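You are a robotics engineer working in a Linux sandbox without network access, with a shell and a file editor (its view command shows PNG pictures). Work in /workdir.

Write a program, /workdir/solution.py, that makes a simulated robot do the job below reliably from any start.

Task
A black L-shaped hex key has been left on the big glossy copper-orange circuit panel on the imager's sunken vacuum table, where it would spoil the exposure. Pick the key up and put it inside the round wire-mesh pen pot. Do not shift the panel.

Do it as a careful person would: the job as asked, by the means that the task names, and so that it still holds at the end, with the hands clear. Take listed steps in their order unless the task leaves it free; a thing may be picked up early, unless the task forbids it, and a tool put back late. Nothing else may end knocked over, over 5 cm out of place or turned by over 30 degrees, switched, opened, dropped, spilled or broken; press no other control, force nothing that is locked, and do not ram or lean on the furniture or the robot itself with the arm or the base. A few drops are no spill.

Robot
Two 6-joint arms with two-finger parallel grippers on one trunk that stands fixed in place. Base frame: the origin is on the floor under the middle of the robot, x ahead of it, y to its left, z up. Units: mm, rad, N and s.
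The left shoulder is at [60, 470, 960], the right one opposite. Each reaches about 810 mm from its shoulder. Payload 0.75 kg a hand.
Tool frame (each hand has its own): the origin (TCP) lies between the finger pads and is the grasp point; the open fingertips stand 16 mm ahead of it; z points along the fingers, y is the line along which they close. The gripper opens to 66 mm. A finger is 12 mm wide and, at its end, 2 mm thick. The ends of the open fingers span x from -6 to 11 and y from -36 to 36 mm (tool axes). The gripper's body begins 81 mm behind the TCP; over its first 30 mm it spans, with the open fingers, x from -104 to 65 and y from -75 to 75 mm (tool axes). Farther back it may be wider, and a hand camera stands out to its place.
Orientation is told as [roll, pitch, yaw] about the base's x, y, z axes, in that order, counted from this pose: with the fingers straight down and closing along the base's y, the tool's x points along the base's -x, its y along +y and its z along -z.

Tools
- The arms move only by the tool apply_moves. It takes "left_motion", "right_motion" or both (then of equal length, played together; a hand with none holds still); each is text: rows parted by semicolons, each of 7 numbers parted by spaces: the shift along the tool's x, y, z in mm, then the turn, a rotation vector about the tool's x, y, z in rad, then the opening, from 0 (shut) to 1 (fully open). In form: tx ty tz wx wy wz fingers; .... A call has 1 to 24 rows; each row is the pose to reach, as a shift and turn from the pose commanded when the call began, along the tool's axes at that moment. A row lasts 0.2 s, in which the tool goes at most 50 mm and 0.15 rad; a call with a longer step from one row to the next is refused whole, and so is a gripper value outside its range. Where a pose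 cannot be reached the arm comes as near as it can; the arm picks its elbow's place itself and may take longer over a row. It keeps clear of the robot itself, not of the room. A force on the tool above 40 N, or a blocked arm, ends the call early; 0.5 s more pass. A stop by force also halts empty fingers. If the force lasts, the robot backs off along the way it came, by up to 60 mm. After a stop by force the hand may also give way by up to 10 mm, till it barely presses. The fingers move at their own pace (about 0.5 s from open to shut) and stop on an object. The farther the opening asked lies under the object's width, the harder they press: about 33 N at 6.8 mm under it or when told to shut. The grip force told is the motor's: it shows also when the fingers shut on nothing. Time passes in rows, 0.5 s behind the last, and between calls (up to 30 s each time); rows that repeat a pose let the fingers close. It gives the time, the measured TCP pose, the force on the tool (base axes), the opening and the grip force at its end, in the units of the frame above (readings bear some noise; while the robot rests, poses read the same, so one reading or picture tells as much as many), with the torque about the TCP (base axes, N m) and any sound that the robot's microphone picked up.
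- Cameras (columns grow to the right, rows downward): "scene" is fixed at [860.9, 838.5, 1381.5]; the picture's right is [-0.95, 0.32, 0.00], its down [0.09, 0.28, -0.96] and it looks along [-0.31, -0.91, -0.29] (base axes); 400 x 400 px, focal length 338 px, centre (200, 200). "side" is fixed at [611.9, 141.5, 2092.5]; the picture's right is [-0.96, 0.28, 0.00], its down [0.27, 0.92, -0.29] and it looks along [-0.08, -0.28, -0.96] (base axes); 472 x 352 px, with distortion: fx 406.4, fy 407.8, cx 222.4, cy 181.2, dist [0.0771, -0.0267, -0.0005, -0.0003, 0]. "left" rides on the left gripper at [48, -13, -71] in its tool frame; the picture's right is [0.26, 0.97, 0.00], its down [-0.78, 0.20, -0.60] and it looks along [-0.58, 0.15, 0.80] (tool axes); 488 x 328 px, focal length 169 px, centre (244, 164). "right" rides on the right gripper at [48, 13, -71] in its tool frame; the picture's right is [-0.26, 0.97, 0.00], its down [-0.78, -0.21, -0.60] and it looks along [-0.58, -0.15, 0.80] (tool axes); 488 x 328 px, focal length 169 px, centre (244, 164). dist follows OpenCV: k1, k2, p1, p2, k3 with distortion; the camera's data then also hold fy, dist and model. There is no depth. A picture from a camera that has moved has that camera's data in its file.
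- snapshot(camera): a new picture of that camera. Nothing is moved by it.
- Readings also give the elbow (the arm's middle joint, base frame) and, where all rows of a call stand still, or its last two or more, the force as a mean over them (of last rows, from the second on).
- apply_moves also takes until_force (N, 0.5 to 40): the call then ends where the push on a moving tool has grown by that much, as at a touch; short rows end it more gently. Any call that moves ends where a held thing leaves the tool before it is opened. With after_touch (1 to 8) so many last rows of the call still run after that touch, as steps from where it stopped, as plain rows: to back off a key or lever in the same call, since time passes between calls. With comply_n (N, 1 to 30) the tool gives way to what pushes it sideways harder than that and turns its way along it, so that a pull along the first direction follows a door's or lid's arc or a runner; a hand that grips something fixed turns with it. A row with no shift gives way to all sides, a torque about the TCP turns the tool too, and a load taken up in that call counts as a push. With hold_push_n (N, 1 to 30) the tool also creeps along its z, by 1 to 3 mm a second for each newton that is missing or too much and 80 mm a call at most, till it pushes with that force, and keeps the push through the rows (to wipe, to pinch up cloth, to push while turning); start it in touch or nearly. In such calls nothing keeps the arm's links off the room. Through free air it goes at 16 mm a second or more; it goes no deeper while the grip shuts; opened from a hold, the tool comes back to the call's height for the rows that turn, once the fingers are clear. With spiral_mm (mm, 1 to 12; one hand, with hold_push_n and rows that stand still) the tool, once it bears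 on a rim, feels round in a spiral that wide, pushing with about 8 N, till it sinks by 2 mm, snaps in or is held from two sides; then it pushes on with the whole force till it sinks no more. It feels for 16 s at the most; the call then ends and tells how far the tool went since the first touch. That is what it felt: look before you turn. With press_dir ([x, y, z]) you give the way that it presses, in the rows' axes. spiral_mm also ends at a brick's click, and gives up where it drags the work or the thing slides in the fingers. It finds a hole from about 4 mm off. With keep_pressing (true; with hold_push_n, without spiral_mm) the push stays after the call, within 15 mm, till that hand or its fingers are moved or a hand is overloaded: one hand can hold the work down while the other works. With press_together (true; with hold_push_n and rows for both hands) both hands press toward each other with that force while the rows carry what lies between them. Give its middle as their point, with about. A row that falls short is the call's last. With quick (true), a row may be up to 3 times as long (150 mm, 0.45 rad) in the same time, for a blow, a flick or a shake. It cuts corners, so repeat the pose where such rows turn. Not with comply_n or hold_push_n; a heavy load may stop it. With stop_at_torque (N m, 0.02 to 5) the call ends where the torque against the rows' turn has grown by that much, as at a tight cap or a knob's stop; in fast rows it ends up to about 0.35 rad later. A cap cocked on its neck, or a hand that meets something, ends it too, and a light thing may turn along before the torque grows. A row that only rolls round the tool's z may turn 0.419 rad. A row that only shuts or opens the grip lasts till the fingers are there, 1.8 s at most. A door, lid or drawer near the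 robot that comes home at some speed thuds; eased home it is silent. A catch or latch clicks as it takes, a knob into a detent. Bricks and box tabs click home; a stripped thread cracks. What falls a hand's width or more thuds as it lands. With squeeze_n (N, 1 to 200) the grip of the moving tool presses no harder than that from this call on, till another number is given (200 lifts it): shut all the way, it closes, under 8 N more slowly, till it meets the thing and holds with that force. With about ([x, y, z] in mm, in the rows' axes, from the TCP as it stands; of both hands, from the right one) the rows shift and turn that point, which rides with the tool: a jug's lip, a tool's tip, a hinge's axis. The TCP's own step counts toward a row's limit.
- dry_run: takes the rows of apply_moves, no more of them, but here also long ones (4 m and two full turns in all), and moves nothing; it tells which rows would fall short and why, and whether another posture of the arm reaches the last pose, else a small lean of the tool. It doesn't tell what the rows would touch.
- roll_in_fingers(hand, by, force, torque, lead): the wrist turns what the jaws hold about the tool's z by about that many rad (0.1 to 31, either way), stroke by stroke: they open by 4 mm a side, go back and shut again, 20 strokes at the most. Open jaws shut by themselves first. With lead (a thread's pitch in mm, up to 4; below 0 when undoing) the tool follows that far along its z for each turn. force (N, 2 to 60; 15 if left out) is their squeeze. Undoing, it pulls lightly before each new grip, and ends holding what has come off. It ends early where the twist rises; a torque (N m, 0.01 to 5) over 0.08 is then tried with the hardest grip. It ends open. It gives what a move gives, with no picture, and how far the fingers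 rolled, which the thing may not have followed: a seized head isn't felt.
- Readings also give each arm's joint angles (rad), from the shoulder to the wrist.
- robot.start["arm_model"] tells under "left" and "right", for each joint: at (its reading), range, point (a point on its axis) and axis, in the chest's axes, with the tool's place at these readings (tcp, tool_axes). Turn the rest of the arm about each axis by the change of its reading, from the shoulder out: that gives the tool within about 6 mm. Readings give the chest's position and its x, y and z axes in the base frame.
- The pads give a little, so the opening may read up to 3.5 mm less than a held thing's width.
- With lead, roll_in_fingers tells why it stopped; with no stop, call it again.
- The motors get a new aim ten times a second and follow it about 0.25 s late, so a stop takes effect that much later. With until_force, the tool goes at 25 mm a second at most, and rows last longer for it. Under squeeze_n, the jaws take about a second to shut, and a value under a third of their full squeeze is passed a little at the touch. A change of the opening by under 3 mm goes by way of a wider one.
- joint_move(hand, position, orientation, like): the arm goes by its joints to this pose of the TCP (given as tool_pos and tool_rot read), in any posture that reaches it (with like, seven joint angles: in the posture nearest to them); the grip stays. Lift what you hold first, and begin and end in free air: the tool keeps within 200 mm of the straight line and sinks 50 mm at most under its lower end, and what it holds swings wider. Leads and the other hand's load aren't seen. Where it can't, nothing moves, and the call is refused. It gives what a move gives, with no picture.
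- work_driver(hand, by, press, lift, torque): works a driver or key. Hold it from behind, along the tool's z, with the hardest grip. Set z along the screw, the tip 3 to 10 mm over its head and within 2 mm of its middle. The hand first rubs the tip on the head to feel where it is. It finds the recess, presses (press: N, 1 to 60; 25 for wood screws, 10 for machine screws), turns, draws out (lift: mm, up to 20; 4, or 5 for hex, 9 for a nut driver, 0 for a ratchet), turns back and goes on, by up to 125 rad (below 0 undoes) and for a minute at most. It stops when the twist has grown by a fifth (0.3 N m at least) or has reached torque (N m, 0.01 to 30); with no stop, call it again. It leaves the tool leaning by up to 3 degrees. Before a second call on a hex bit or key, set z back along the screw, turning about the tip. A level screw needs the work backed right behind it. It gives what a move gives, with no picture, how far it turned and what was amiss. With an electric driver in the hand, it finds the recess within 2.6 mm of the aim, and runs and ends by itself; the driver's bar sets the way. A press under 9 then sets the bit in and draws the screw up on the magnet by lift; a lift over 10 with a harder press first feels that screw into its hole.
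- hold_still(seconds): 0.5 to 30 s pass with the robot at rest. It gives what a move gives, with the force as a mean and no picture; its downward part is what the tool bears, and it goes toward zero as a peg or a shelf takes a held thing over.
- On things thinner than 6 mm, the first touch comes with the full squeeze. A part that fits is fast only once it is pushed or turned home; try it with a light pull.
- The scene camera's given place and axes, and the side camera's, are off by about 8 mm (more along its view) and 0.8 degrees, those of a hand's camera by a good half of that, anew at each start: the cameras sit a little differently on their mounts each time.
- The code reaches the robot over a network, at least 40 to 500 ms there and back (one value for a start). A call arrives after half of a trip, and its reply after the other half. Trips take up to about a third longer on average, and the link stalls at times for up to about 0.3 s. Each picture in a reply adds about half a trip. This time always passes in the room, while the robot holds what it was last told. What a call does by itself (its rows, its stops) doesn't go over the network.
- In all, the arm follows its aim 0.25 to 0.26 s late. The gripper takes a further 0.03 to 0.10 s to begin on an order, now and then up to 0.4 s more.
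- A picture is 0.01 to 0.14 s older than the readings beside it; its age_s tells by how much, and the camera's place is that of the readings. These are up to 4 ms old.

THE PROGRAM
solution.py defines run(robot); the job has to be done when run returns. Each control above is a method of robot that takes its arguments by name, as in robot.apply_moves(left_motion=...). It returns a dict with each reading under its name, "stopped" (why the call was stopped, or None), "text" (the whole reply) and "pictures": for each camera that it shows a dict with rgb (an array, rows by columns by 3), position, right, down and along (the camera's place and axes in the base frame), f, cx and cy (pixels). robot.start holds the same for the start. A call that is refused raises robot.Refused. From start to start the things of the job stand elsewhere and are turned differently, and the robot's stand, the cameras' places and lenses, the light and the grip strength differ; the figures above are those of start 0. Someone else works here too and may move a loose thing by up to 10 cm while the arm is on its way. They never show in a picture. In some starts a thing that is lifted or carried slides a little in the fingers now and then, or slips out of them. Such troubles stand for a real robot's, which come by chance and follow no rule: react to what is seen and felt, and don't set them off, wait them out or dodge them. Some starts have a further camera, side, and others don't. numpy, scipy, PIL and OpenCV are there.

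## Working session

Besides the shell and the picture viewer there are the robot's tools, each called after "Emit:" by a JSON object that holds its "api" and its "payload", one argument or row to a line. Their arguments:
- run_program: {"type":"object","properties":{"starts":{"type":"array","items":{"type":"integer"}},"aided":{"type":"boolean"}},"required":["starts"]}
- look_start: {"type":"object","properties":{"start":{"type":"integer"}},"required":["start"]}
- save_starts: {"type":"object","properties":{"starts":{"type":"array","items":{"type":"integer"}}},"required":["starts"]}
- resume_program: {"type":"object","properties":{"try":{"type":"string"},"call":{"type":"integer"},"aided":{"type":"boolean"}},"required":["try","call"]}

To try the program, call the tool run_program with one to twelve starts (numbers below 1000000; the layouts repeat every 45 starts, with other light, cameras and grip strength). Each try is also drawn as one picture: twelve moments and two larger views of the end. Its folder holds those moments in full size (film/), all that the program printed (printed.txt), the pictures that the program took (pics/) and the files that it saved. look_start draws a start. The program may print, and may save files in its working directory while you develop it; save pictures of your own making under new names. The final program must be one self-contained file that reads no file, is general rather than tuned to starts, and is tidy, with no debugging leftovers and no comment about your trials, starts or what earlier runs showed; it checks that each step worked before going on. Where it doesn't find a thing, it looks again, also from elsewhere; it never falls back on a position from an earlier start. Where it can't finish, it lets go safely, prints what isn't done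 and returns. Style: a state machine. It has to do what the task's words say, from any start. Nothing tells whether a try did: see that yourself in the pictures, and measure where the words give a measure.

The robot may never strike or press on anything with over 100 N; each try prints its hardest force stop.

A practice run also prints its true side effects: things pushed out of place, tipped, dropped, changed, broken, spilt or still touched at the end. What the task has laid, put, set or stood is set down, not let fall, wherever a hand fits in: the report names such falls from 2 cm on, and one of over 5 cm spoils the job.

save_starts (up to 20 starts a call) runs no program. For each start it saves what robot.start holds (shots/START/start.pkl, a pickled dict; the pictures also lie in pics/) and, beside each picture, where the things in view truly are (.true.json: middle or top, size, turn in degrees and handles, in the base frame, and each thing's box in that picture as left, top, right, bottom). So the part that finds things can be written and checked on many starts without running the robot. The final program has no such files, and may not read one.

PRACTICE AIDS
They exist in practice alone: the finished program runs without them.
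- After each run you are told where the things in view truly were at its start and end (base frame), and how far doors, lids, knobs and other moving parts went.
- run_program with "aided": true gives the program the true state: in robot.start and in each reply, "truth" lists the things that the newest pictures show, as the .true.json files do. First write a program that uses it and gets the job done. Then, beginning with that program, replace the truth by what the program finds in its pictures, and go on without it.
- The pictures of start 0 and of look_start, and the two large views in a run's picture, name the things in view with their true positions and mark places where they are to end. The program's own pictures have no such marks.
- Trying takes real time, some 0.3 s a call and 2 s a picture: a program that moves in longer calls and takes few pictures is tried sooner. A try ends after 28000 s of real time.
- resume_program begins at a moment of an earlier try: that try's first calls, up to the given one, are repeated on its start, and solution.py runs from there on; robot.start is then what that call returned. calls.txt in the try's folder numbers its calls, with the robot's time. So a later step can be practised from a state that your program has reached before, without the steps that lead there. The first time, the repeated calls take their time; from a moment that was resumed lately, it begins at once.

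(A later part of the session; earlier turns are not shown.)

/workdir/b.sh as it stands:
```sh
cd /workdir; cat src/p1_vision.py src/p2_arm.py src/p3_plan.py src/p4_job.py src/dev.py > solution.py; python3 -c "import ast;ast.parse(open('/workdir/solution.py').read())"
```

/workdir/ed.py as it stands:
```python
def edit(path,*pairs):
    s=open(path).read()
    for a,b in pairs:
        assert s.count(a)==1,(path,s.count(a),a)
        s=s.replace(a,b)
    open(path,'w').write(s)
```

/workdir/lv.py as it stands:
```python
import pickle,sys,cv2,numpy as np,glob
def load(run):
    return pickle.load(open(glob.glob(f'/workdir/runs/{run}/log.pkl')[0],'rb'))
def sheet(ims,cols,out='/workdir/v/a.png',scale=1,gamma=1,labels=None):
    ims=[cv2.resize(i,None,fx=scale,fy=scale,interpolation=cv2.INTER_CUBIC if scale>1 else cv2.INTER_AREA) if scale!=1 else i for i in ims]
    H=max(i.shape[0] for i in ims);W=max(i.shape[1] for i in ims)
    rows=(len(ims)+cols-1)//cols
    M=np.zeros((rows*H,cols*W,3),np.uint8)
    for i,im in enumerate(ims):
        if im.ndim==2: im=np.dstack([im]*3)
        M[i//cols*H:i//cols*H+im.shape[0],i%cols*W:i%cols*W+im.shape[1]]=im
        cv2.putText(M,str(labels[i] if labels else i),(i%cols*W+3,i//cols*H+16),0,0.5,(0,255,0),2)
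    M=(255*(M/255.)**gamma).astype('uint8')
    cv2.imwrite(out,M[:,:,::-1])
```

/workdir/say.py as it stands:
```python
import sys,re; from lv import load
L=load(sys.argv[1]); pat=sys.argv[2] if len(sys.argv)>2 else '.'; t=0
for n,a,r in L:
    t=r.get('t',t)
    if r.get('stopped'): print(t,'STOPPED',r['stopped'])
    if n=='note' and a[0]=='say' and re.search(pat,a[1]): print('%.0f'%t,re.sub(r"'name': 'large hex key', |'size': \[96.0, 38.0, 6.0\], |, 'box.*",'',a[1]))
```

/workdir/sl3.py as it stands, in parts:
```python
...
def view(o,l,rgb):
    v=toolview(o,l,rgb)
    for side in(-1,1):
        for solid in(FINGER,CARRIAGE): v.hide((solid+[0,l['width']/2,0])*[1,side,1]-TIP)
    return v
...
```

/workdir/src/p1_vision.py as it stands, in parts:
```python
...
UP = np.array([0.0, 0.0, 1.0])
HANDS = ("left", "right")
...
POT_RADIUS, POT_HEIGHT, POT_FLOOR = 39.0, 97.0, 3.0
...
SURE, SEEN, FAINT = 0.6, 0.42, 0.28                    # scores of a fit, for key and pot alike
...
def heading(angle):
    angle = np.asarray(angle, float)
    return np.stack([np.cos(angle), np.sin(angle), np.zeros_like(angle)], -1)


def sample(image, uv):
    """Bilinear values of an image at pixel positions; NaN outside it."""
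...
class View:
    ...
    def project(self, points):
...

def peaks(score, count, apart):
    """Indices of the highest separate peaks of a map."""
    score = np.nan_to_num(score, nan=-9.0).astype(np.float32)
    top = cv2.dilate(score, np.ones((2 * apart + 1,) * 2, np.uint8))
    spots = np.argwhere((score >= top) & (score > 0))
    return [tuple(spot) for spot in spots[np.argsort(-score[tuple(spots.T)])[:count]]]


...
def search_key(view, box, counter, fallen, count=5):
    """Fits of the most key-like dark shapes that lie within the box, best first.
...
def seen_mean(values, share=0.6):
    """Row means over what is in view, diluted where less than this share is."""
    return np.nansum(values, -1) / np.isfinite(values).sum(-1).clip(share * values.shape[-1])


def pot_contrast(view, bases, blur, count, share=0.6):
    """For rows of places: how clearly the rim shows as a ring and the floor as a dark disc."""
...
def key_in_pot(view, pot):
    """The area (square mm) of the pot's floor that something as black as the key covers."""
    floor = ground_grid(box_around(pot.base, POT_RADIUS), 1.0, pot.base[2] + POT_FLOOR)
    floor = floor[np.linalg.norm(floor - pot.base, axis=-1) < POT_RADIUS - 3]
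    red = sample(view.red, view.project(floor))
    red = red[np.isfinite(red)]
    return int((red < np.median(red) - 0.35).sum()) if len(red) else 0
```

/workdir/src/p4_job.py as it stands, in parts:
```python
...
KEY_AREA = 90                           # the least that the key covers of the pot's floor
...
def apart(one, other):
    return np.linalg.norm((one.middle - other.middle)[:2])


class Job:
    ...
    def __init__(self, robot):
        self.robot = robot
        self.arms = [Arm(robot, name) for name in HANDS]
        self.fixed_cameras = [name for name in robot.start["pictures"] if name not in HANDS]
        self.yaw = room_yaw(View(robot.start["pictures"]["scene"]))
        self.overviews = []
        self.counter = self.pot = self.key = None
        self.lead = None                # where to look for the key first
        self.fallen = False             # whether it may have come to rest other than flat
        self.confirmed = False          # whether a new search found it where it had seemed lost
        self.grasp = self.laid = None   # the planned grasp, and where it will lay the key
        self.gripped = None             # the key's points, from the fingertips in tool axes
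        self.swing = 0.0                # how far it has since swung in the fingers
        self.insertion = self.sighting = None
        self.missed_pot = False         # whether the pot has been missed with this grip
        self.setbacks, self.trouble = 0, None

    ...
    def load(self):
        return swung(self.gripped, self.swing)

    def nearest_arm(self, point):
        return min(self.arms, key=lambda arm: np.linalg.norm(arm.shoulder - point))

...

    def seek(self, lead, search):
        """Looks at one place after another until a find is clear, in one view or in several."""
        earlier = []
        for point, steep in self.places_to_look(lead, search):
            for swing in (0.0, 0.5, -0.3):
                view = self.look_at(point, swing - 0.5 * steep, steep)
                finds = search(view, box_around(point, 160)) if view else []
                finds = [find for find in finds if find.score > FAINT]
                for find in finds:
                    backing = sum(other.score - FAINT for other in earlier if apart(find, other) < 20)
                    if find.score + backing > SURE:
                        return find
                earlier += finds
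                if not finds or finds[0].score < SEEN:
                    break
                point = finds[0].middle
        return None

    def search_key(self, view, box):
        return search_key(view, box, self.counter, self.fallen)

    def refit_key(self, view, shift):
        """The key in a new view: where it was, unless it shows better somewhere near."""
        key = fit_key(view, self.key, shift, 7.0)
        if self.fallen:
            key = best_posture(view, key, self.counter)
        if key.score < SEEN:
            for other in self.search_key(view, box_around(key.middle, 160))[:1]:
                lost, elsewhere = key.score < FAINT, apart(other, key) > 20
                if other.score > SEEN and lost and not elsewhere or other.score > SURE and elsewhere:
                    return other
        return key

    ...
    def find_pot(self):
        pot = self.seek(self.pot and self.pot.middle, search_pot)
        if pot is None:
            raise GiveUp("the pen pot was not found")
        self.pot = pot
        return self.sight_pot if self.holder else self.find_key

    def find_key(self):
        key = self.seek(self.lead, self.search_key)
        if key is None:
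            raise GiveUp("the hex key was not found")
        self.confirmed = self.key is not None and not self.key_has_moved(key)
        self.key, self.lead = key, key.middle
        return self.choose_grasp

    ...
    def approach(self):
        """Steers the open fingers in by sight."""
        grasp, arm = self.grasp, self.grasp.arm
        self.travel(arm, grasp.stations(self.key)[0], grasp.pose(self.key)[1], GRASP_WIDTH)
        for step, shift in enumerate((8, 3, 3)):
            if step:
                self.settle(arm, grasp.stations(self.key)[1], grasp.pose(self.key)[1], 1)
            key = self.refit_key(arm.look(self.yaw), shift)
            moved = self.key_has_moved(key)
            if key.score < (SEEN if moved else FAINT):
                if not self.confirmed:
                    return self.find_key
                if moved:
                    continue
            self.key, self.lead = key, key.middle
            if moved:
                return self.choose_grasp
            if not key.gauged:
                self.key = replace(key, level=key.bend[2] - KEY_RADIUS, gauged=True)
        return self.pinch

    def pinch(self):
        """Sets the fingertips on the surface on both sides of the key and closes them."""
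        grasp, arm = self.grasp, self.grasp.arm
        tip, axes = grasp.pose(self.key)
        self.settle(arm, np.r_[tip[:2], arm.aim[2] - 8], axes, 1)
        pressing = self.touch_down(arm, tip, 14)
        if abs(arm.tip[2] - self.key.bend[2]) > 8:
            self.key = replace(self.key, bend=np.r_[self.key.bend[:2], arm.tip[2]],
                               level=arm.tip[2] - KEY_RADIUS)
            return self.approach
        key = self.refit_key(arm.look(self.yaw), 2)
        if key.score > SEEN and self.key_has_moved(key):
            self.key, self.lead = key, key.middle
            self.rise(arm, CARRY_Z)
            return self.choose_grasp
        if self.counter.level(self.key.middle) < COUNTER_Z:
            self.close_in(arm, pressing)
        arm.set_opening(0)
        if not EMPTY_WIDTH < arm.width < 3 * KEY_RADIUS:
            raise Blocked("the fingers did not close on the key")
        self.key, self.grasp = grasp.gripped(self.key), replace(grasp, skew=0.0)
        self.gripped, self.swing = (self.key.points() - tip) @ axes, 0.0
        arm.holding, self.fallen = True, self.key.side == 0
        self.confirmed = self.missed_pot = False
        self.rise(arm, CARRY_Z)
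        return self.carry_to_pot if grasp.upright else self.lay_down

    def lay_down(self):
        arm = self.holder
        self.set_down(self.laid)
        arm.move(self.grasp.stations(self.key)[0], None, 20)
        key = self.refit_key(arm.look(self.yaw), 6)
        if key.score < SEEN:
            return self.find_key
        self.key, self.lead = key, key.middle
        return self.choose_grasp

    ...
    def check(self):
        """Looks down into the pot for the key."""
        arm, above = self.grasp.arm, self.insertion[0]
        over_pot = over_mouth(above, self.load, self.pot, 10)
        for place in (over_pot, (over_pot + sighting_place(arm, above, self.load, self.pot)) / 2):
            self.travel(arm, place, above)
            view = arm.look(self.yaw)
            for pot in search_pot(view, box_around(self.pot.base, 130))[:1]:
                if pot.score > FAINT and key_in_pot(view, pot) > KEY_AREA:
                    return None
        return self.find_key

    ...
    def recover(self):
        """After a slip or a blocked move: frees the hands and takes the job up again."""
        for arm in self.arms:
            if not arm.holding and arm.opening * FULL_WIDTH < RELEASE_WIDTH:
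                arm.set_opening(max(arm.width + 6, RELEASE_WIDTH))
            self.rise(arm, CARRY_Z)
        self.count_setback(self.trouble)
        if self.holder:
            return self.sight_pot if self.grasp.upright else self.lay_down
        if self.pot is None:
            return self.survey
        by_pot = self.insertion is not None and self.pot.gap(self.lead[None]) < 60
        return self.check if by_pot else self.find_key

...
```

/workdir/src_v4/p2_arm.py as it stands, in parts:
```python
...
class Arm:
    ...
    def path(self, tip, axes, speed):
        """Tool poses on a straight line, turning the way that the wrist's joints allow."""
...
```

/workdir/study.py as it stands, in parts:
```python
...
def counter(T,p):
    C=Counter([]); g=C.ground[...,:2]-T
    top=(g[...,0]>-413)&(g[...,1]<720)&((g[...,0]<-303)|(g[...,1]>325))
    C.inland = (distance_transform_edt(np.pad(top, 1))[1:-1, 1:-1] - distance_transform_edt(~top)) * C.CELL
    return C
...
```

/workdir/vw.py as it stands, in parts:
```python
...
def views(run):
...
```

Emit:
{"api": "run_program", "payload": {
  "starts": [58,59,61,63,64,66,67,69,72,73,74,45],
  "aided": true
}}

```text
start 58: the program ran to its end; ended at 324 s after 216 calls; force stops 0; side effects: none; picture: runs/027_start58/film.png
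truly, at the start (base frame, mm): large hex key middle [603.0, -130.0, 878.0], turned -91.0 degrees; pen pot middle [575.0, 139.0, 949.0], turned 61.0 degrees; circuit panel middle [745.0, -260.0, 874.0], turned -90.0 degrees; cordless mouse middle [448.0, -770.0, 920.0], turned -96.0 degrees; vacuum switch middle [350.0, -720.0, 801.0], turned to 0.0 degrees (shut 0.0, open 90.0); hard mouse mat middle [456.0, -797.0, 901.0], turned -89.0 degrees
truly, at the end (base frame, mm): large hex key middle [594.0, 129.0, 951.0], turned 171.0 degrees; pen pot middle [575.0, 139.0, 949.0], turned 61.0 degrees; circuit panel middle [745.0, -260.0, 874.0], turned -90.0 degrees; cordless mouse middle [448.0, -770.0, 920.0], turned -96.0 degrees; hard mouse mat middle [456.0, -797.0, 901.0], turned -89.0 degrees; vacuum switch middle [350.0, -720.0, 801.0], turned to 0.0 degrees (shut 0.0, open 90.0)
truly, parts that move: vacuum switch turns from 0 (shut) to 90 (open) degrees: 0 at the start, 0 to 0 on the way, 0 at the end; vacuum table slides from 0 (shut) to 760 (open) mm: 0 at the start, 0 to 0 on the way, 0 at the end
The hex key stands in the pen pot.

start 59: the program ran to its end; ended at 253 s after 192 calls; force stops 0; side effects: none; picture: runs/027_start59/film.png
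truly, at the start (base frame, mm): large hex key middle [597.0, -196.0, 878.0], turned -90.0 degrees; pen pot middle [447.0, 128.0, 949.0], turned 45.0 degrees; circuit panel middle [741.0, -326.0, 874.0], turned -90.0 degrees
truly, at the end (base frame, mm): large hex key middle [432.0, 115.0, 952.0], turned 37.0 degrees; pen pot middle [447.0, 128.0, 949.0], turned 45.0 degrees; circuit panel middle [740.0, -327.0, 874.0], turned -90.0 degrees; cordless mouse middle [448.0, -770.0, 920.0], turned -96.0 degrees
truly, parts that move: vacuum table slides from 0 (shut) to 760 (open) mm: 0 at the start, 0 to 0 on the way, 0 at the end
The hex key stands in the pen pot.

start 61: the program ran to its end; ended at 220 s after 133 calls; force stops 0; side effects: none; picture: runs/027_start61/film.png
truly, at the start (base frame, mm): large hex key middle [680.0, -130.0, 877.0], turned -90.0 degrees; pen pot middle [575.0, 175.0, 949.0], turned -48.0 degrees; circuit panel middle [824.0, -260.0, 873.0], turned -90.0 degrees; cordless mouse middle [448.0, -770.0, 920.0], turned -96.0 degrees; hard mouse mat middle [456.0, -797.0, 901.0], turned -89.0 degrees; vacuum switch middle [350.0, -720.0, 801.0], turned to 0.0 degrees (shut 0.0, open 90.0); imager start button middle [353.0, -820.0, 800.0], slid to -0.0 (shut 0.0, open 4.0)
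truly, at the end (base frame, mm): large hex key middle [592.0, 168.0, 951.0], turned 171.0 degrees; pen pot middle [574.0, 176.0, 949.0], turned -47.0 degrees; circuit panel middle [824.0, -260.0, 873.0], turned -90.0 degrees; cordless mouse middle [448.0, -770.0, 920.0], turned -96.0 degrees; hard mouse mat middle [456.0, -797.0, 901.0], turned -89.0 degrees
truly, parts that move: vacuum switch turns from 0 (shut) to 90 (open) degrees: 0 at the start, 0 to 0 on the way, 0 at the end; imager start button slides from 0 (shut) to 4 (open) mm: -0 at the start, -0 to -0 on the way, -0 at the end; vacuum table slides from 0 (shut) to 760 (open) mm: 0 at the start, 0 to 0 on the way, -0 at the end
The hex key stands in the pen pot.

start 63: the program ran to its end; ended at 199 s after 132 calls; force stops 0; side effects: none; picture: runs/027_start63/film.png
truly, at the start (base frame, mm): large hex key middle [597.0, -193.0, 878.0], turned -90.0 degrees; pen pot middle [415.0, 89.0, 949.0], turned -122.0 degrees; circuit panel middle [741.0, -323.0, 874.0], turned -90.0 degrees
truly, at the end (base frame, mm): large hex key middle [403.0, 73.0, 952.0], turned 57.0 degrees; pen pot middle [415.0, 90.0, 949.0], turned -123.0 degrees; circuit panel middle [741.0, -323.0, 874.0], turned -90.0 degrees; cordless mouse middle [448.0, -770.0, 920.0], turned -96.0 degrees
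truly, parts that move: vacuum switch turns from 0 (shut) to 90 (open) degrees: 0 at the start, 0 to 0 on the way, 0 at the end; vacuum table slides from 0 (shut) to 760 (open) mm: 0 at the start, 0 to 0 on the way, 0 at the end
The hex key stands in the pen pot.

start 64: the program ran to its end; ended at 192 s after 140 calls; force stops 0; side effects: none; picture: runs/027_start64/film.png
truly, at the start (base frame, mm): large hex key middle [675.0, -130.0, 877.0], turned -90.0 degrees; pen pot middle [412.0, 160.0, 949.0], turned -37.0 degrees; circuit panel middle [819.0, -260.0, 873.0], turned -90.0 degrees; panel cleaner switch middle [-81.0, 630.0, 1008.0], turned to 0.0 degrees (shut 0.0, open 60.0)
truly, at the end (base frame, mm): large hex key middle [399.0, 158.0, 950.0], turned 27.0 degrees; pen pot middle [412.0, 160.0, 949.0], turned -37.0 degrees; circuit panel middle [819.0, -260.0, 873.0], turned -90.0 degrees; cordless mouse middle [448.0, -770.0, 920.0], turned -96.0 degrees; hard mouse mat middle [455.0, -797.0, 901.0], turned -89.0 degrees; vacuum switch middle [350.0, -720.0, 801.0], turned to 0.0 degrees (shut 0.0, open 90.0)
truly, parts that move: panel cleaner switch turns from 0 (shut) to 60 (open) degrees: 0 at the start, 0 to 0 on the way, 0 at the end; vacuum switch turns from 0 (shut) to 90 (open) degrees: 0 at the start, 0 to 0 on the way, 0 at the end; vacuum table slides from 0 (shut) to 760 (open) mm: 0 at the start, 0 to 0 on the way, -0 at the end
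The hex key stands in the pen pot.

start 66: the program ran to its end; ended at 194 s after 154 calls; force stops 0; side effects: none; picture: runs/027_start66/film.png
truly, at the start (base frame, mm): large hex key middle [645.0, -80.0, 877.0], turned -90.0 degrees; pen pot middle [450.0, 327.0, 949.0], turned 55.0 degrees; circuit panel middle [789.0, -210.0, 873.0], turned -90.0 degrees; cordless mouse middle [448.0, -720.0, 920.0], turned -96.0 degrees; hard mouse mat middle [456.0, -747.0, 901.0], turned -89.0 degrees; vacuum switch middle [350.0, -670.0, 801.0], turned to 0.0 degrees (shut 0.0, open 90.0)
truly, at the end (base frame, mm): large hex key middle [454.0, 320.0, 945.0], turned -160.0 degrees; pen pot middle [451.0, 321.0, 949.0], turned 50.0 degrees; circuit panel middle [789.0, -210.0, 873.0], turned -90.0 degrees; cordless mouse middle [448.0, -720.0, 920.0], turned -96.0 degrees; hard mouse mat middle [456.0, -747.0, 901.0], turned -89.0 degrees; vacuum switch middle [350.0, -670.0, 801.0], turned to 0.0 degrees (shut 0.0, open 90.0)
truly, parts that move: vacuum switch turns from 0 (shut) to 90 (open) degrees: 0 at the start, 0 to 0 on the way, 0 at the end; vacuum table slides from 0 (shut) to 760 (open) mm: 0 at the start, 0 to 0 on the way, 0 at the end
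The hex key stands in the pen pot.

start 67: the program ran to its end; ended at 261 s after 166 calls; force stops 0; side effects: none; picture: runs/027_start67/film.png
truly, at the start (base frame, mm): large hex key middle [547.0, -153.0, 878.0], turned -90.0 degrees; pen pot middle [348.0, 147.0, 949.0], turned 25.0 degrees; circuit panel middle [691.0, -283.0, 874.0], turned -90.0 degrees
truly, at the end (base frame, mm): large hex key middle [416.0, 181.0, 952.0], turned 34.0 degrees; pen pot middle [436.0, 189.0, 949.0], turned 23.0 degrees; circuit panel middle [691.0, -283.0, 874.0], turned -90.0 degrees; cordless mouse middle [398.0, -720.0, 920.0], turned -96.0 degrees; hard mouse mat middle [405.0, -747.0, 901.0], turned -89.0 degrees; vacuum switch middle [300.0, -670.0, 801.0], turned to 0.0 degrees (shut 0.0, open 90.0)
truly, parts that move: vacuum switch turns from 0 (shut) to 90 (open) degrees: 0 at the start, 0 to 0 on the way, 0 at the end; vacuum table slides from 0 (shut) to 760 (open) mm: 0 at the start, 0 to 0 on the way, 0 at the end
The hex key stands in the pen pot.

start 69: the program ran to its end; ended at 283 s after 207 calls; force stops 0; side effects: none; picture: runs/027_start69/film.png
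truly, at the start (base frame, mm): large hex key middle [619.0, -130.0, 877.0], turned -90.0 degrees; pen pot middle [380.0, 71.0, 949.0], turned -169.0 degrees; circuit panel middle [763.0, -260.0, 873.0], turned -90.0 degrees
truly, at the end (base frame, mm): large hex key middle [363.0, 63.0, 952.0], turned 41.0 degrees; pen pot middle [380.0, 71.0, 949.0], turned -169.0 degrees; circuit panel middle [763.0, -260.0, 873.0], turned -90.0 degrees; cordless mouse middle [398.0, -770.0, 920.0], turned -96.0 degrees; hard mouse mat middle [405.0, -797.0, 901.0], turned -89.0 degrees; vacuum switch middle [300.0, -720.0, 801.0], turned to 0.0 degrees (shut 0.0, open 90.0)
truly, parts that move: vacuum switch turns from 0 (shut) to 90 (open) degrees: 0 at the start, 0 to 0 on the way, 0 at the end; vacuum table slides from 0 (shut) to 760 (open) mm: 0 at the start, 0 to 0 on the way, 0 at the end
The hex key stands in the pen pot.

start 72: the program ran to its end; ended at 179 s after 132 calls; force stops 0; side effects: none; picture: runs/027_start72/film.png
truly, at the start (base frame, mm): large hex key middle [597.0, -115.0, 878.0], turned -90.0 degrees; pen pot middle [526.0, 295.0, 949.0], turned -91.0 degrees; circuit panel middle [741.0, -245.0, 874.0], turned -90.0 degrees; cordless mouse middle [448.0, -720.0, 920.0], turned -96.0 degrees; hard mouse mat middle [456.0, -747.0, 901.0], turned -89.0 degrees; vacuum switch middle [350.0, -670.0, 801.0], turned to 0.0 degrees (shut 0.0, open 90.0)
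truly, at the end (base frame, mm): large hex key middle [546.0, 294.0, 951.0], turned -161.0 degrees; pen pot middle [525.0, 293.0, 949.0], turned -89.0 degrees; circuit panel middle [741.0, -245.0, 874.0], turned -90.0 degrees; cordless mouse middle [448.0, -720.0, 920.0], turned -96.0 degrees; hard mouse mat middle [456.0, -747.0, 901.0], turned -89.0 degrees; vacuum switch middle [350.0, -670.0, 801.0], turned to 0.0 degrees (shut 0.0, open 90.0)
truly, parts that move: vacuum switch turns from 0 (shut) to 90 (open) degrees: 0 at the start, 0 to 0 on the way, 0 at the end; vacuum table slides from 0 (shut) to 760 (open) mm: 0 at the start, 0 to 0 on the way, 0 at the end
The hex key stands in the pen pot.

start 73: the program ran to its end; ended at 164 s after 132 calls; force stops 0; side effects: none; picture: runs/027_start73/film.png
truly, at the start (base frame, mm): large hex key middle [547.0, -124.0, 878.0], turned -90.0 degrees; pen pot middle [387.0, 264.0, 949.0], turned -89.0 degrees; circuit panel middle [691.0, -254.0, 874.0], turned -90.0 degrees; cordless mouse middle [398.0, -720.0, 920.0], turned -96.0 degrees; hard mouse mat middle [406.0, -747.0, 901.0], turned -89.0 degrees; vacuum switch middle [300.0, -670.0, 801.0], turned to 0.0 degrees (shut 0.0, open 90.0)
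truly, at the end (base frame, mm): large hex key middle [383.0, 274.0, 945.0], turned 27.0 degrees; pen pot middle [386.0, 271.0, 949.0], turned -88.0 degrees; circuit panel middle [691.0, -254.0, 874.0], turned -90.0 degrees; cordless mouse middle [398.0, -720.0, 920.0], turned -96.0 degrees; hard mouse mat middle [406.0, -747.0, 901.0], turned -89.0 degrees; vacuum switch middle [300.0, -670.0, 801.0], turned to 0.0 degrees (shut 0.0, open 90.0)
truly, parts that move: vacuum switch turns from 0 (shut) to 90 (open) degrees: 0 at the start, 0 to 0 on the way, 0 at the end; vacuum table slides from 0 (shut) to 760 (open) mm: 0 at the start, 0 to 0 on the way, 0 at the end
The hex key stands in the pen pot.

start 74: the program ran to its end; ended at 243 s after 142 calls; force stops 0; side effects: none; picture: runs/027_start74/film.png
truly, at the start (base frame, mm): large hex key middle [622.0, -80.0, 877.0], turned -90.0 degrees; pen pot middle [441.0, 152.0, 949.0], turned -57.0 degrees; circuit panel middle [766.0, -210.0, 873.0], turned -90.0 degrees; cordless mouse middle [398.0, -720.0, 920.0], turned -96.0 degrees; hard mouse mat middle [406.0, -747.0, 901.0], turned -89.0 degrees; vacuum switch middle [300.0, -670.0, 801.0], turned to 0.0 degrees (shut 0.0, open 90.0)
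truly, at the end (base frame, mm): large hex key middle [451.0, 146.0, 949.0], turned 171.0 degrees; pen pot middle [441.0, 152.0, 949.0], turned -57.0 degrees; circuit panel middle [766.0, -210.0, 873.0], turned -90.0 degrees; cordless mouse middle [398.0, -720.0, 920.0], turned -96.0 degrees; hard mouse mat middle [406.0, -747.0, 901.0], turned -89.0 degrees; vacuum switch middle [300.0, -670.0, 801.0], turned to 0.0 degrees (shut 0.0, open 90.0)
truly, parts that move: vacuum switch turns from 0 (shut) to 90 (open) degrees: 0 at the start, 0 to 0 on the way, 0 at the end; vacuum table slides from 0 (shut) to 760 (open) mm: 0 at the start, 0 to 0 on the way, 0 at the end
The hex key stands in the pen pot.

start 45: the program ran to its end; ended at 173 s after 130 calls; force stops 0; side effects: none; picture: runs/027_start45/film.png
truly, at the start (base frame, mm): large hex key middle [650.0, -130.0, 877.0], turned -90.0 degrees; pen pot middle [495.0, 189.0, 949.0], turned -92.0 degrees; circuit panel middle [794.0, -260.0, 873.0], turned -90.0 degrees; cordless mouse middle [448.0, -770.0, 920.0], turned -96.0 degrees; hard mouse mat middle [455.0, -797.0, 901.0], turned -89.0 degrees; vacuum switch middle [350.0, -720.0, 801.0], turned to 0.0 degrees (shut 0.0, open 90.0); imager start button middle [353.0, -820.0, 800.0], slid to -0.0 (shut 0.0, open 4.0)
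truly, at the end (base frame, mm): large hex key middle [509.0, 181.0, 950.0], turned 175.0 degrees; pen pot middle [495.0, 189.0, 949.0], turned -92.0 degrees; circuit panel middle [794.0, -260.0, 873.0], turned -90.0 degrees; cordless mouse middle [448.0, -770.0, 920.0], turned -96.0 degrees; hard mouse mat middle [455.0, -797.0, 901.0], turned -89.0 degrees; vacuum switch middle [350.0, -720.0, 801.0], turned to 0.0 degrees (shut 0.0, open 90.0)
truly, parts that move: vacuum switch turns from 0 (shut) to 90 (open) degrees: 0 at the start, 0 to 0 on the way, 0 at the end; imager start button slides from 0 (shut) to 4 (open) mm: -0 at the start, -0 to -0 on the way, -0 at the end; vacuum table slides from 0 (shut) to 760 (open) mm: 0 at the start, 0 to 0 on the way, -0 at the end
The hex key stands in the pen pot.
```

```bash
cd /workdir && ls runs | tail -3 && python3 summ2.py '027*' | cut -c1-620
```

```text
027_start72
027_start73
027_start74
027_start45 173s FIND_P@11 P0.74 FIND_K@22 |r S22 1 46 0 c1.0 .64 .60 .60 T[4.1,0.9,5.5] .35 L[0.1,0.1,-0.,] T[1.,1.,-2.4] .64 |l L77 -1 45 0 c0.99 .92 .88 .87 T[0.,-1.4,3.5] .52 P0.74 rim0.97 T[0.4,1.6,0.8] P0.58 area429 {}
027_start58 324s FIND_P@12 P0.79 FIND_K@24 |r S22 1 28 0 c1.0 .34 .61 |r S22 1 22 0 c1.0 .44 .40 .51 T[1.3,-0.9,4.8] .46 L[-0.4,0.8,0.2] STOP(stopped in row 2 (right hand): the held thing left the tool;) EXC lay_down Slipped() RECOVE@113 FIND_K@115 |r S22 1 28 0 c1.0 .44 .57 .61 T[2.5,1.1,1.8] .54 L[0.3,0.3,-0.2] EXC pinch Slipped() RECOVE@164 FIND_K@167 |r S22 1 37 0 c1.0 .64 .60 .69 T[1.4,0.8,6.8] .60 L[0.8,1.4,-0.2] T[1.2,-0.6,0.,] .66 |l L77 -1 45 0 c1.0 .94 .88 .84 T[-0.2,-2.1,3.,] .49 P0.71 rim0.95 T[2.6,1.1,1.4] P0.72 area384 {}
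027_start59 252s FIND_P@14 P0.79 FIND_K@26 |r S22 1 19 0 c1.0 .62 .58 .57 T[1.5,-0.6,-2.,] .19 L[0.,0.7,-0.6] EXC pinch Blocked('the fingers did not close on the key') RECOVE@90 FIND_K@95 |r S22 1 40 0 c0.89 .61 .50 .50 T[1.8,0.2,13.8] .67 .65 .65 T[1.8,-0.3,5.,] .52 L[0.3,0.4,-0.3] T[-0.1,1.1,4.2] .81 |l L77 -1 45 0 c0.81 .93 .83 .80 T[0.2,-1.6,1.3] .62 P0.76 rim0.72 T[-0.7,-1.6,2.6] P0.66 area336 {'cir': [-1.0, -1.0, 0.0]}
027_start61 220s FIND_P@14 P0.60 P0.70 FIND_K@32 |r S22 1 52 0 c0.89 .77 .68 .66 T[2.2,1.1,0.5] .29 L[0.5,-0.1,0.,] T[1.4,1.,-3.7] .88 |l L77 -1 45 0 c1.0 .94 .86 .87 T[0.6,-0.8,3.3] .64 P0.51 rim0.94 T[2.7,1.3,-0.4] P0.54 area365 {'pen': [-1.0, 1.0, 1.0]}
027_start63 199s FIND_P@15 P0.70 FIND_K@27 |r S22 1 19 0 c1.0 .44 .33 .48 T[2.,-0.3,0.7] .50 L[-0.1,0.3,-0.3] T[0.,-0.3,1.3] .91 |l L77 -1 45 0 c0.48 .94 .82 .77 T[1.,-2.3,2.9] .59 P0.65 rim0.85 T[0.3,-1.7,4.,] P0.42 area307 {'pen': [0.0, 1.0, -1.0]}
027_start64 192s FIND_P@14 P0.58 P0.62 FIND_K@29 |r S22 1 52 0 c0.9 .77 .06 FIND_K@63 |r S22 1 28 0 c1.0 .64 .56 .54 T[1.4,1.2,-0.4] .61 L[0.5,0.5,0.1] T[0.9,0.6,-2.4] .88 |l L77 -1 45 0 c0.98 .91 .83 .80 T[0.8,-2.2,5.7] .64 P0.38 rim0.86 T[-0.3,-1.4,3.7] P0.45 area141 {}
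027_start66 194s FIND_P@10 P0.66 FIND_K@20 |r S22 1 52 0 c0.94 .54 .06 FIND_K@52 |r S22 1 25 0 c1.0 .73 .63 .62 T[1.8,0.1,0.1] .60 L[1.3,-0.3,0.1] T[0.8,1.,1.6] .90 |l L77 -1 45 0 c1.0 .90 .86 .86 T[-0.1,-0.3,3.4] .56 P0.58 rim0.92 T[-1.6,2.9,-7.8] P0.59 area559 {'pen': [1.0, -6.0, -5.0]}
027_start67 261s FIND_P@14 P0.40 P0.00 P0.08 P0.39 P0.09 P0.43 FIND_K@64 |r S22 1 19 0 c1.0 .55 .43 .49 T[1.5,-0.9,-0.,] .50 L[-0.3,-0.1,-0.2] T[-1.3,-1.5,-0.8] .90 |l L77 -1 45 0 c1.0 .92 .87 .86 T[-0.1,-0.6,3.1] .51 P0.16 FIND_P@208 P0.71 P0.55 rim0.71 T[-1.4,0.2,3.2] P0.32 area244 {'pen': [88.0, 42.0, -2.0]}
027_start69 283s FIND_P@13 P0.75 FIND_K@25 |r S22 1 34 0 c1.0 .56 .64 |r S22 1 19 0 c1.0 .61 .53 .53 T[1.,-0.2,-2.4] .32 L[1.6,0.2,-0.2] STOP(stopped in row 10 (right hand): the held thing left the tool) EXC lay_down Slipped() RECOVE@104 FIND_K@105 |r L32 1 19 0 c1.0 .77 .72 .72 T[0.5,0.7,0.8] .43 L[0.2,-1.4,-0.1] T[-1.3,0.3,9.4] .80 |l L77 -1 45 0 c0.52 .95 .85 .86 T[-0.2,-0.6,1.8] .46 STOP(stopped in row 2 (left hand): the held thing left the tool; ) EXC pinch Slipped() RECOVE@198 FIND_K@201 |l L77 -1 45 0 c0.52 .93 .88 .87 T[1.,0.3,1.4] .56 P0.54 rim0.89 T[-2.5,-0.8,8.5] P0.43 area307 {}
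027_start72 179s FIND_P@10 P0.74 FIND_K@20 |r S22 1 31 0 c0.99 .66 .61 .50 T[1.7,1.6,4.1] .53 L[-0.4,1.1,-0.1] T[0.6,1.3,1.9] .84 |l L77 -1 45 0 c1.0 .94 .85 .86 T[-0.2,-0.5,4.1] .51 P0.64 rim0.93 T[1.1,2.1,0.1] P0.57 area299 {'pen': [-1.0, -2.0, 2.0]}
027_start73 164s FIND_P@9 P0.68 FIND_K@20 |r S22 1 19 0 c1.0 .56 .53 .57 T[1.6,0.1,-1.3] .36 L[-0.4,0.5,-0.1] T[1.7,1.1,0.1] .92 |l L77 -1 45 0 c1.0 .94 .86 .86 T[-0.9,0.,2.3] .59 P0.69 rim0.81 T[-2.,-2.5,-8.4] P0.54 area443 {'pen': [-1.0, 7.0, 1.0]}
027_start74 243s FIND_P@13 P0.66 FIND_K@25 |r S22 1 43 0 c1.0 .54 .07 FIND_K@72 |r S22 1 40 0 c1.0 .54 .57 .55 T[1.6,0.5,5.6] .29 L[0.6,-0.2,0.,] T[0.9,1.5,-1.,] .90 |l L77 -1 45 0 c1.0 .96 .88 .88 T[0.9,0.3,2.,] .65 P0.74 rim0.86 T[0.3,2.1,9.6] P0.76 area512 {}
```

```bash
cd /workdir && cat > mv.py <<'E'
import sys,numpy as np; from lv import load
for run in sys.argv[1:]:
  L=load(run); t=0; last={}; st=''
  for n,a,r in L:
    t=r.get('t',t)
    if n=='note' and a[0]=='say' and a[1].startswith('STATE'): st=a[1][6:]
    for x in r.get('truth') or []:
        if x['name'] in('pen pot','circuit panel','large hex key'):
            c=np.array(x['centre']); lim={'pen pot':3,'circuit panel':.5,'large hex key':25}[x['name']]
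            held=min(r['left_width'],r['right_width'])<7 and x['name']=='large hex key'
            if x['name'] in last and np.linalg.norm(c-last[x['name']][0])>lim and not held: print(run,'%.0f..%.0f'%(last[x['name']][1],t),st,x['name'],last[x['name']][0],'->',c,'L',np.round(r['left_tool_pos']),'R',np.round(r['right_tool_pos']))
            last[x['name']]=c,t
E
python3 mv.py 027_start67 027_start59; python3 say.py 027_start67 'search_pot' | cut -c1-130; python3 vw.py 027_start67:14:64 027_start67:200:250
```

```text
14 search_pot 0.7s wide [368. 147. 891.] s0.63|[555.  68. 898.] s-0.02|[ 305. -163.  898.] s-0.05
14 search_pot 0.8s wide [331. 150. 899.] s0.53|[ 353. -165.  896.] s0.25|[ 262. -288.  900.] s0.11
14 search_pot 0.7s wide [349. 151. 899.] s0.30|[694.  55. 896.] s0.20|[743.  55. 898.] s0.05
14 search_pot 0.7s wide [820.  74. 890.] s0.29|[502.  72. 904.] s0.12|[449. 525. 896.] s-0.04
14 search_pot 0.7s wide [342. 132. 915.] s0.34|[446.  -3. 893.] s0.18|[ 406. -480.  895.] s-0.23
14 search_pot 0.6s wide [519. -48. 900.] s0.07|[ 444. -473.  889.] s0.02
26 search_pot 0.4s near [350. 152. 893.] s0.40|[454.  67. 896.] s0.10|[455.  24. 887.] s0.05
32 search_pot 0.2s near [777.  70. 906.] s0.00
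41 search_pot 0.3s near [ 427. -145.  902.] s0.08|[417. -64. 898.] s0.05
49 search_pot 0.3s near [353. 142. 893.] s0.39|[454.  53. 901.] s-0.00
56 search_pot 0.2s near [456. -65. 897.] s0.09
64 search_pot 0.4s near [360. 154. 893.] s0.43|[459.  57. 895.] s0.06|[457. -30. 900.] s-0.02
208 search_pot 0.2s near [452.  70. 898.] s0.16|[439. 159. 894.] s-0.03
217 search_pot 0.2s near [438. 194. 895.] s0.71|[455.  75. 903.] s-0.04
225 search_pot 0.2s near [437. 184. 890.] s0.55|[456.  66. 900.] s0.02
255 search_pot 0.2s near [436. 189. 893.] s0.32|[454.  63. 903.] s0.16Traceback (most recent call last):
  File "/workdir/mv.py", line 10, in <module>
    held=min(r['left_width'],r['right_width'])<7 and x['name']=='large hex key'
             ~^^^^^^^^^^^^^^
KeyError: 'left_width'
```

View /workdir/v/a.png

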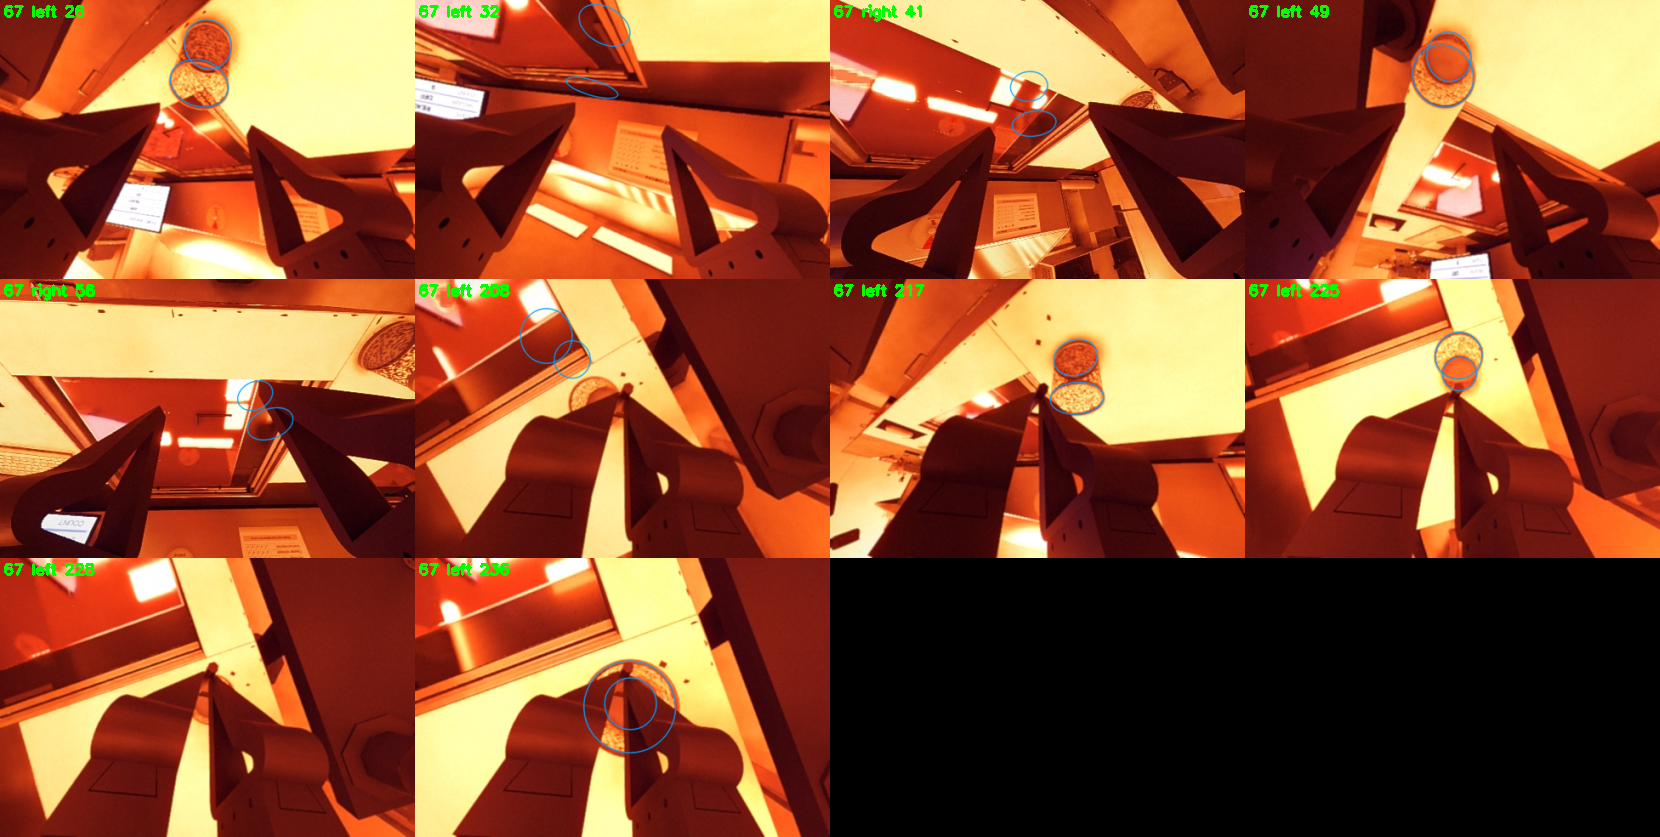

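```bash
cd /workdir && sed -i "s/min(r\['left_width'\],r\['right_width'\])<7/min(R['left_width'],R['right_width'])<7/; s/r\['left_tool_pos'\]/R['left_tool_pos']/; s/r\['right_tool_pos'\]/R['right_tool_pos']/; s/    t=r.get('t',t)/    t=r.get('t',t); R.update(r)/; s/last={};/last={}; R={};/" mv.py && python3 mv.py 027_start67 027_start59; cat > ps.py <<'E'
import sys,glob,os,pickle; from vw import *
def comps(view,bases,count=48):
    ways = heading(np.arange(count) * 2 * np.pi / count)
    wall = np.vstack([UP * height + ways * POT_RADIUS for height in (25, 50, 75)])
    grain = sample(view.grain, view.project(bases[:, None] + wall))
    disc = sample(view.green, view.project(bases[:, None] + np.vstack([ways * 14, ways * 28])))
    ray = view.position - bases
    apron = heading(np.arctan2(ray[:, 1], ray[:, 0])[:, None] + np.linspace(-1.6, 1.6, count // 2))
    paler = sample(view.green, view.project(bases[:, None] + 56 * apron)) - seen_mean(disc, 0.01)[:, None]
    return np.r_[pot_contrast(view,bases,0.,count)[0],seen_mean(np.tanh(grain / 0.04)),seen_mean(np.tanh((paler - 30) / 30)),seen_mean(np.tanh((disc - 45) / 20))]
np.set_printoptions(precision=2,suppress=True,linewidth=200)
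out=[]
for d in sorted(glob.glob('runs/02[5-9]*')+glob.glob('runs/01[023]*')):
    run=os.path.basename(d)
    for e in views(run):
        ks=[m for m in e['marks'] if m[0]=='pot']; tr=e['truth'].get('pen pot')
        if not ks or not tr or e['cam'] not in HANDS or 'tip' not in e: continue
        if np.linalg.norm((e['tip']-ks[-1][1])[:2])<45 and e['tip'][2]<1020: continue
        ok=np.linalg.norm((ks[-1][1]-tr['centre'])[:2])<30
        out.append((ok,ks[-1][2],run,round(e['t']),comps(e['v'],ks[-1][1][None])))
T=sorted([o for o in out if o[0]],key=lambda o:o[1]); F=sorted([o for o in out if not o[0] and o[2]!='025_start53'],key=lambda o:-o[1])
print(len(T),len(F),np.percentile([o[1] for o in T],[1,5,25,50,90]),np.median([o[4] for o in T],0))
for o in [o for o in T if o[2]!='025_start53'][:14]+F[:6]: print(o[0],'%.2f'%o[1],*o[2:])
E
OMP_NUM_THREADS=1 timeout 550 python3 ps.py
```

```text
027_start67 64..64 find_pot pen pot [348. 147. 949.] -> [364. 155. 949.] L [ 320.   99. 1054.] R [ 310. -472. 1169.]
027_start67 64..64 find_key pen pot [364. 155. 949.] -> [436. 189. 949.] L [ 320.   99. 1054.] R [ 310. -472. 1169.]
027_start59 68..69 pinch large hex key [ 597. -196.  878.] -> [ 625. -188.  878.] L [ 311.  468. 1174.] R [ 597. -237.  930.]
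027_start59 69..70 pinch large hex key [ 625. -188.  878.] -> [ 678. -172.  878.] L [ 311.  468. 1174.] R [ 602. -239.  930.]
027_start59 90..91 recover circuit panel [ 741. -326.  874.] -> [ 741. -327.  874.] L [ 310.  468. 1174.] R [ 602. -239.  894.]
027_start59 122..123 approach circuit panel [ 741. -327.  874.] -> [ 740. -327.  874.] L [ 309.  468. 1175.] R [ 689. -214.  913.]
258 4 [-0.45 -0.11  0.54  0.64  0.76] [0.64 0.31 0.85 0.95 0.65]
True -0.49 010_start3 161 [0.28 0.   0.06 0.02 0.  ]
True -0.48 010_start3 147 [0.32 0.   0.06 0.   0.  ]
True -0.47 025_start65 299 [0.39 0.   0.02 0.   0.  ]
True -0.43 010_start3 176 [0.33 0.   0.08 0.09 0.  ]
True -0.42 010_start3 190 [0.34 0.   0.09 0.07 0.  ]
True -0.42 010_start7 186 [0.24 0.   0.21 0.   0.  ]
True -0.26 010_start8 247 [0.46 0.   0.15 0.28 0.  ]
True -0.26 025_start52 242 [0.55 0.   0.26 0.   0.  ]
True -0.24 026_start53 205 [0.43 0.   0.15 0.39 0.  ]
True -0.19 027_start69 264 [0.62 0.   0.32 0.   0.  ]
True -0.19 010_start6 189 [0.5  0.   0.12 0.51 0.  ]
True -0.18 013_start22 237 [0.38 0.06 0.39 0.14 0.  ]
True -0.14 010_start5 151 [0.47 0.   0.19 0.53 0.  ]
True -0.11 026_start50 176 [0.53 0.   0.23 0.48 0.  ]
False 0.16 027_start67 208 [0.19 0.23 0.42 0.76 0.69]
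False 0.09 027_start67 56 [0.17 0.04 0.4  0.58 0.96]
False 0.08 027_start67 41 [0.09 0.06 0.35 0.97 0.53]
False 0.00 027_start67 32 [0.39 0.09 0.47 0.42 0.12]
```

```bash
cd /workdir && python3 - <<'E'
from ed import edit
edit('ps.py',("if np.linalg.norm((e['tip']-ks[-1][1])[:2])<45 and e['tip'][2]<1020: continue","if e.get('holding') and np.linalg.norm((e['tip']-ks[-1][1])[:2])<45: continue"),
("out.append((ok,ks[-1][2],run,round(e['t']),","out.append((ok,ks[-1][2],run,(round(e['t']),bool(e.get('holding'))),"),("+F[:6]",""))
E
OMP_NUM_THREADS=1 timeout 550 python3 ps.py
```

```text
235 4 [0.38 0.43 0.58 0.65 0.78] [0.68 0.32 0.87 0.96 0.67]
True 0.31 026_start57 (224, False) [0.68 0.49 0.69 0.18 0.31]
True 0.32 027_start67 (255, False) [0.75 0.6  0.54 0.16 0.63]
True 0.38 027_start64 (164, True) [0.51 0.37 0.5  0.81 0.63]
True 0.38 013_start22 (227, True) [0.29 0.32 0.61 0.73 0.94]
True 0.39 027_start67 (49, False) [0.57 0.19 0.59 0.55 0.95]
True 0.40 027_start67 (26, False) [0.76 0.2  0.66 0.37 0.72]
True 0.40 026_start53 (227, False) [ 0.77  0.44  0.96 -0.12  0.36]
True 0.40 013_start28 (20, False) [0.37 0.15 0.82 0.41 0.99]
True 0.42 027_start63 (193, False) [ 0.8   0.57  0.87 -0.01  0.31]
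True 0.42 013_start26 (232, False) [ 0.84  0.48  0.83 -0.19  0.84]
True 0.43 027_start69 (279, False) [ 0.87  0.48  0.97 -0.35  0.64]
True 0.43 013_start22 (260, False) [0.61 0.43 0.63 0.47 0.79]
True 0.43 027_start67 (64, False) [0.51 0.01 0.64 0.75 1.  ]
True 0.44 025_start71 (203, False) [0.8  0.47 0.7  0.12 0.84]
```

```bash
cd /workdir && cat > mv2.py <<'E'
import sys,glob,os,numpy as np; from lv import load
n_=0;kk=0
for d in sorted(glob.glob('runs/0*')):
  run=os.path.basename(d)
  if not os.path.exists(d+'/log.pkl') or run<'008': continue
  try: L=load(run)
  except Exception: continue
  t=0; first=None; st=''; R={}; done=False; hist=[]; n_+=1
  for n,a,r in L:
    t=r.get('t',t); R.update(r)
    if n=='note' and a[0]=='say' and a[1].startswith('STATE'): st=a[1][6:]
    for x in r.get('truth') or []:
        if x['name']=='pen pot':
            c=np.array(x['centre']); first=c if first is None else first
            hist.append((round(t),st,c,np.round(R['left_tool_pos']),np.round(R['right_tool_pos'])))
  if hist and np.linalg.norm(hist[-1][2]-first)>30:
    i=[np.linalg.norm(h[2]-first)>8 for h in hist].index(True)
    print(run,first,'->',hist[-1][2],hist[i-1][:2],hist[i][0],'L',hist[i][3],'R',hist[i][4])
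print(n_)
E
timeout 550 python3 mv2.py; ls runs/027_start67/pics | head -20 | tr '\n' ' '
```

```text
020_start23 [506.  82. 950.] -> [488. 108. 949.] (157, 'stand_in_pot') 159 L [ 505.   79. 1040.] R [ 309. -467. 1175.]
022_start6 [472. 134. 949.] -> [351. 201. 949.] (601, 'stand_in_pot') 602 L [ 473.  135. 1064.] R [ 308. -472. 1176.]
027_start67 [348. 147. 949.] -> [436. 189. 949.] (64, 'find_pot') 64 L [ 320.   99. 1054.] R [ 310. -472. 1169.]
91
000_left.json 000_left.png 000_right.json 000_right.png 000_scene.json 000_scene.png 000_side.json 000_side.png 003_left.json 003_left.png 006_left.json 006_left.png 010_right.json 010_right.png 012_right.json 012_right.png 013_scene.json 013_scene.png 014_side.json 014_side.png 
```

```bash
cd /workdir && python3 - <<'E'
from ed import edit
edit('src/p1_vision.py',
("def peaks(score, count, apart):","def peaks(score, count, spacing):"),("(2 * apart + 1,)","(2 * spacing + 1,)"))
edit('src/p4_job.py',
("    def seek(self, lead, search):\n","    def seek(self, lead, search, earlier=()):\n"),
('''in one view or in several."""
        earlier = []
''','''in one view or in several."""
        earlier = list(earlier)
'''),
("    def search_key(self, view, box):","    def keys_in(self, view, box):"),
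("self.search_key(view, box_around","self.keys_in(view, box_around"),
("self.seek(self.lead, self.search_key)","self.seek(self.lead, self.keys_in)"),
('''        pot = self.seek(self.pot and self.pot.middle, search_pot)
''','''        pot = self.seek(self.pot.middle, search_pot, [self.pot]) if self.pot else self.seek(None, search_pot)
'''),
('''        return self.sight_pot if self.holder else self.find_key
''','''        if self.holder:
            return self.sight_pot
        return self.choose_grasp if self.key else self.find_key
'''),
('''    def lay_down(self):
        arm = self.holder
''','''    def lay_down(self):
        """Lays the key on the counter. The pot may have been moved meanwhile, so that is next."""
        arm = self.holder
'''),
('''            return self.find_key
        self.key, self.lead = key, key.middle
        return self.choose_grasp

    def plan_for_pot''','''            self.key = None
        else:
            self.key, self.lead = key, key.middle
        return self.find_pot

    def plan_for_pot'''),
("        self.confirmed = self.missed_pot = False\n","        self.confirmed, self.missed_pot, self.insertion = False, False, None\n"),
("arm, above = self.grasp.arm, self.insertion[0]\n        over_pot","arm, above = self.nearest_arm(self.pot.base), self.insertion[0]\n        over_pot"),
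("                if pot.score > FAINT and key_in_pot(view, pot) > KEY_AREA:\n","                shows = pot.score > FAINT or apart(pot, self.pot) < 20\n                if shows and key_in_pot(view, pot) > KEY_AREA:\n"),
)
E
bash b.sh; awk 'length>105{c++} END{print c}' src/p[1-4]*.py; awk 'length>108{print FILENAME": "FNR": "length}' src/p[1-4]*.py
```

```text
4
src/p4_job.py: 220: 109
```

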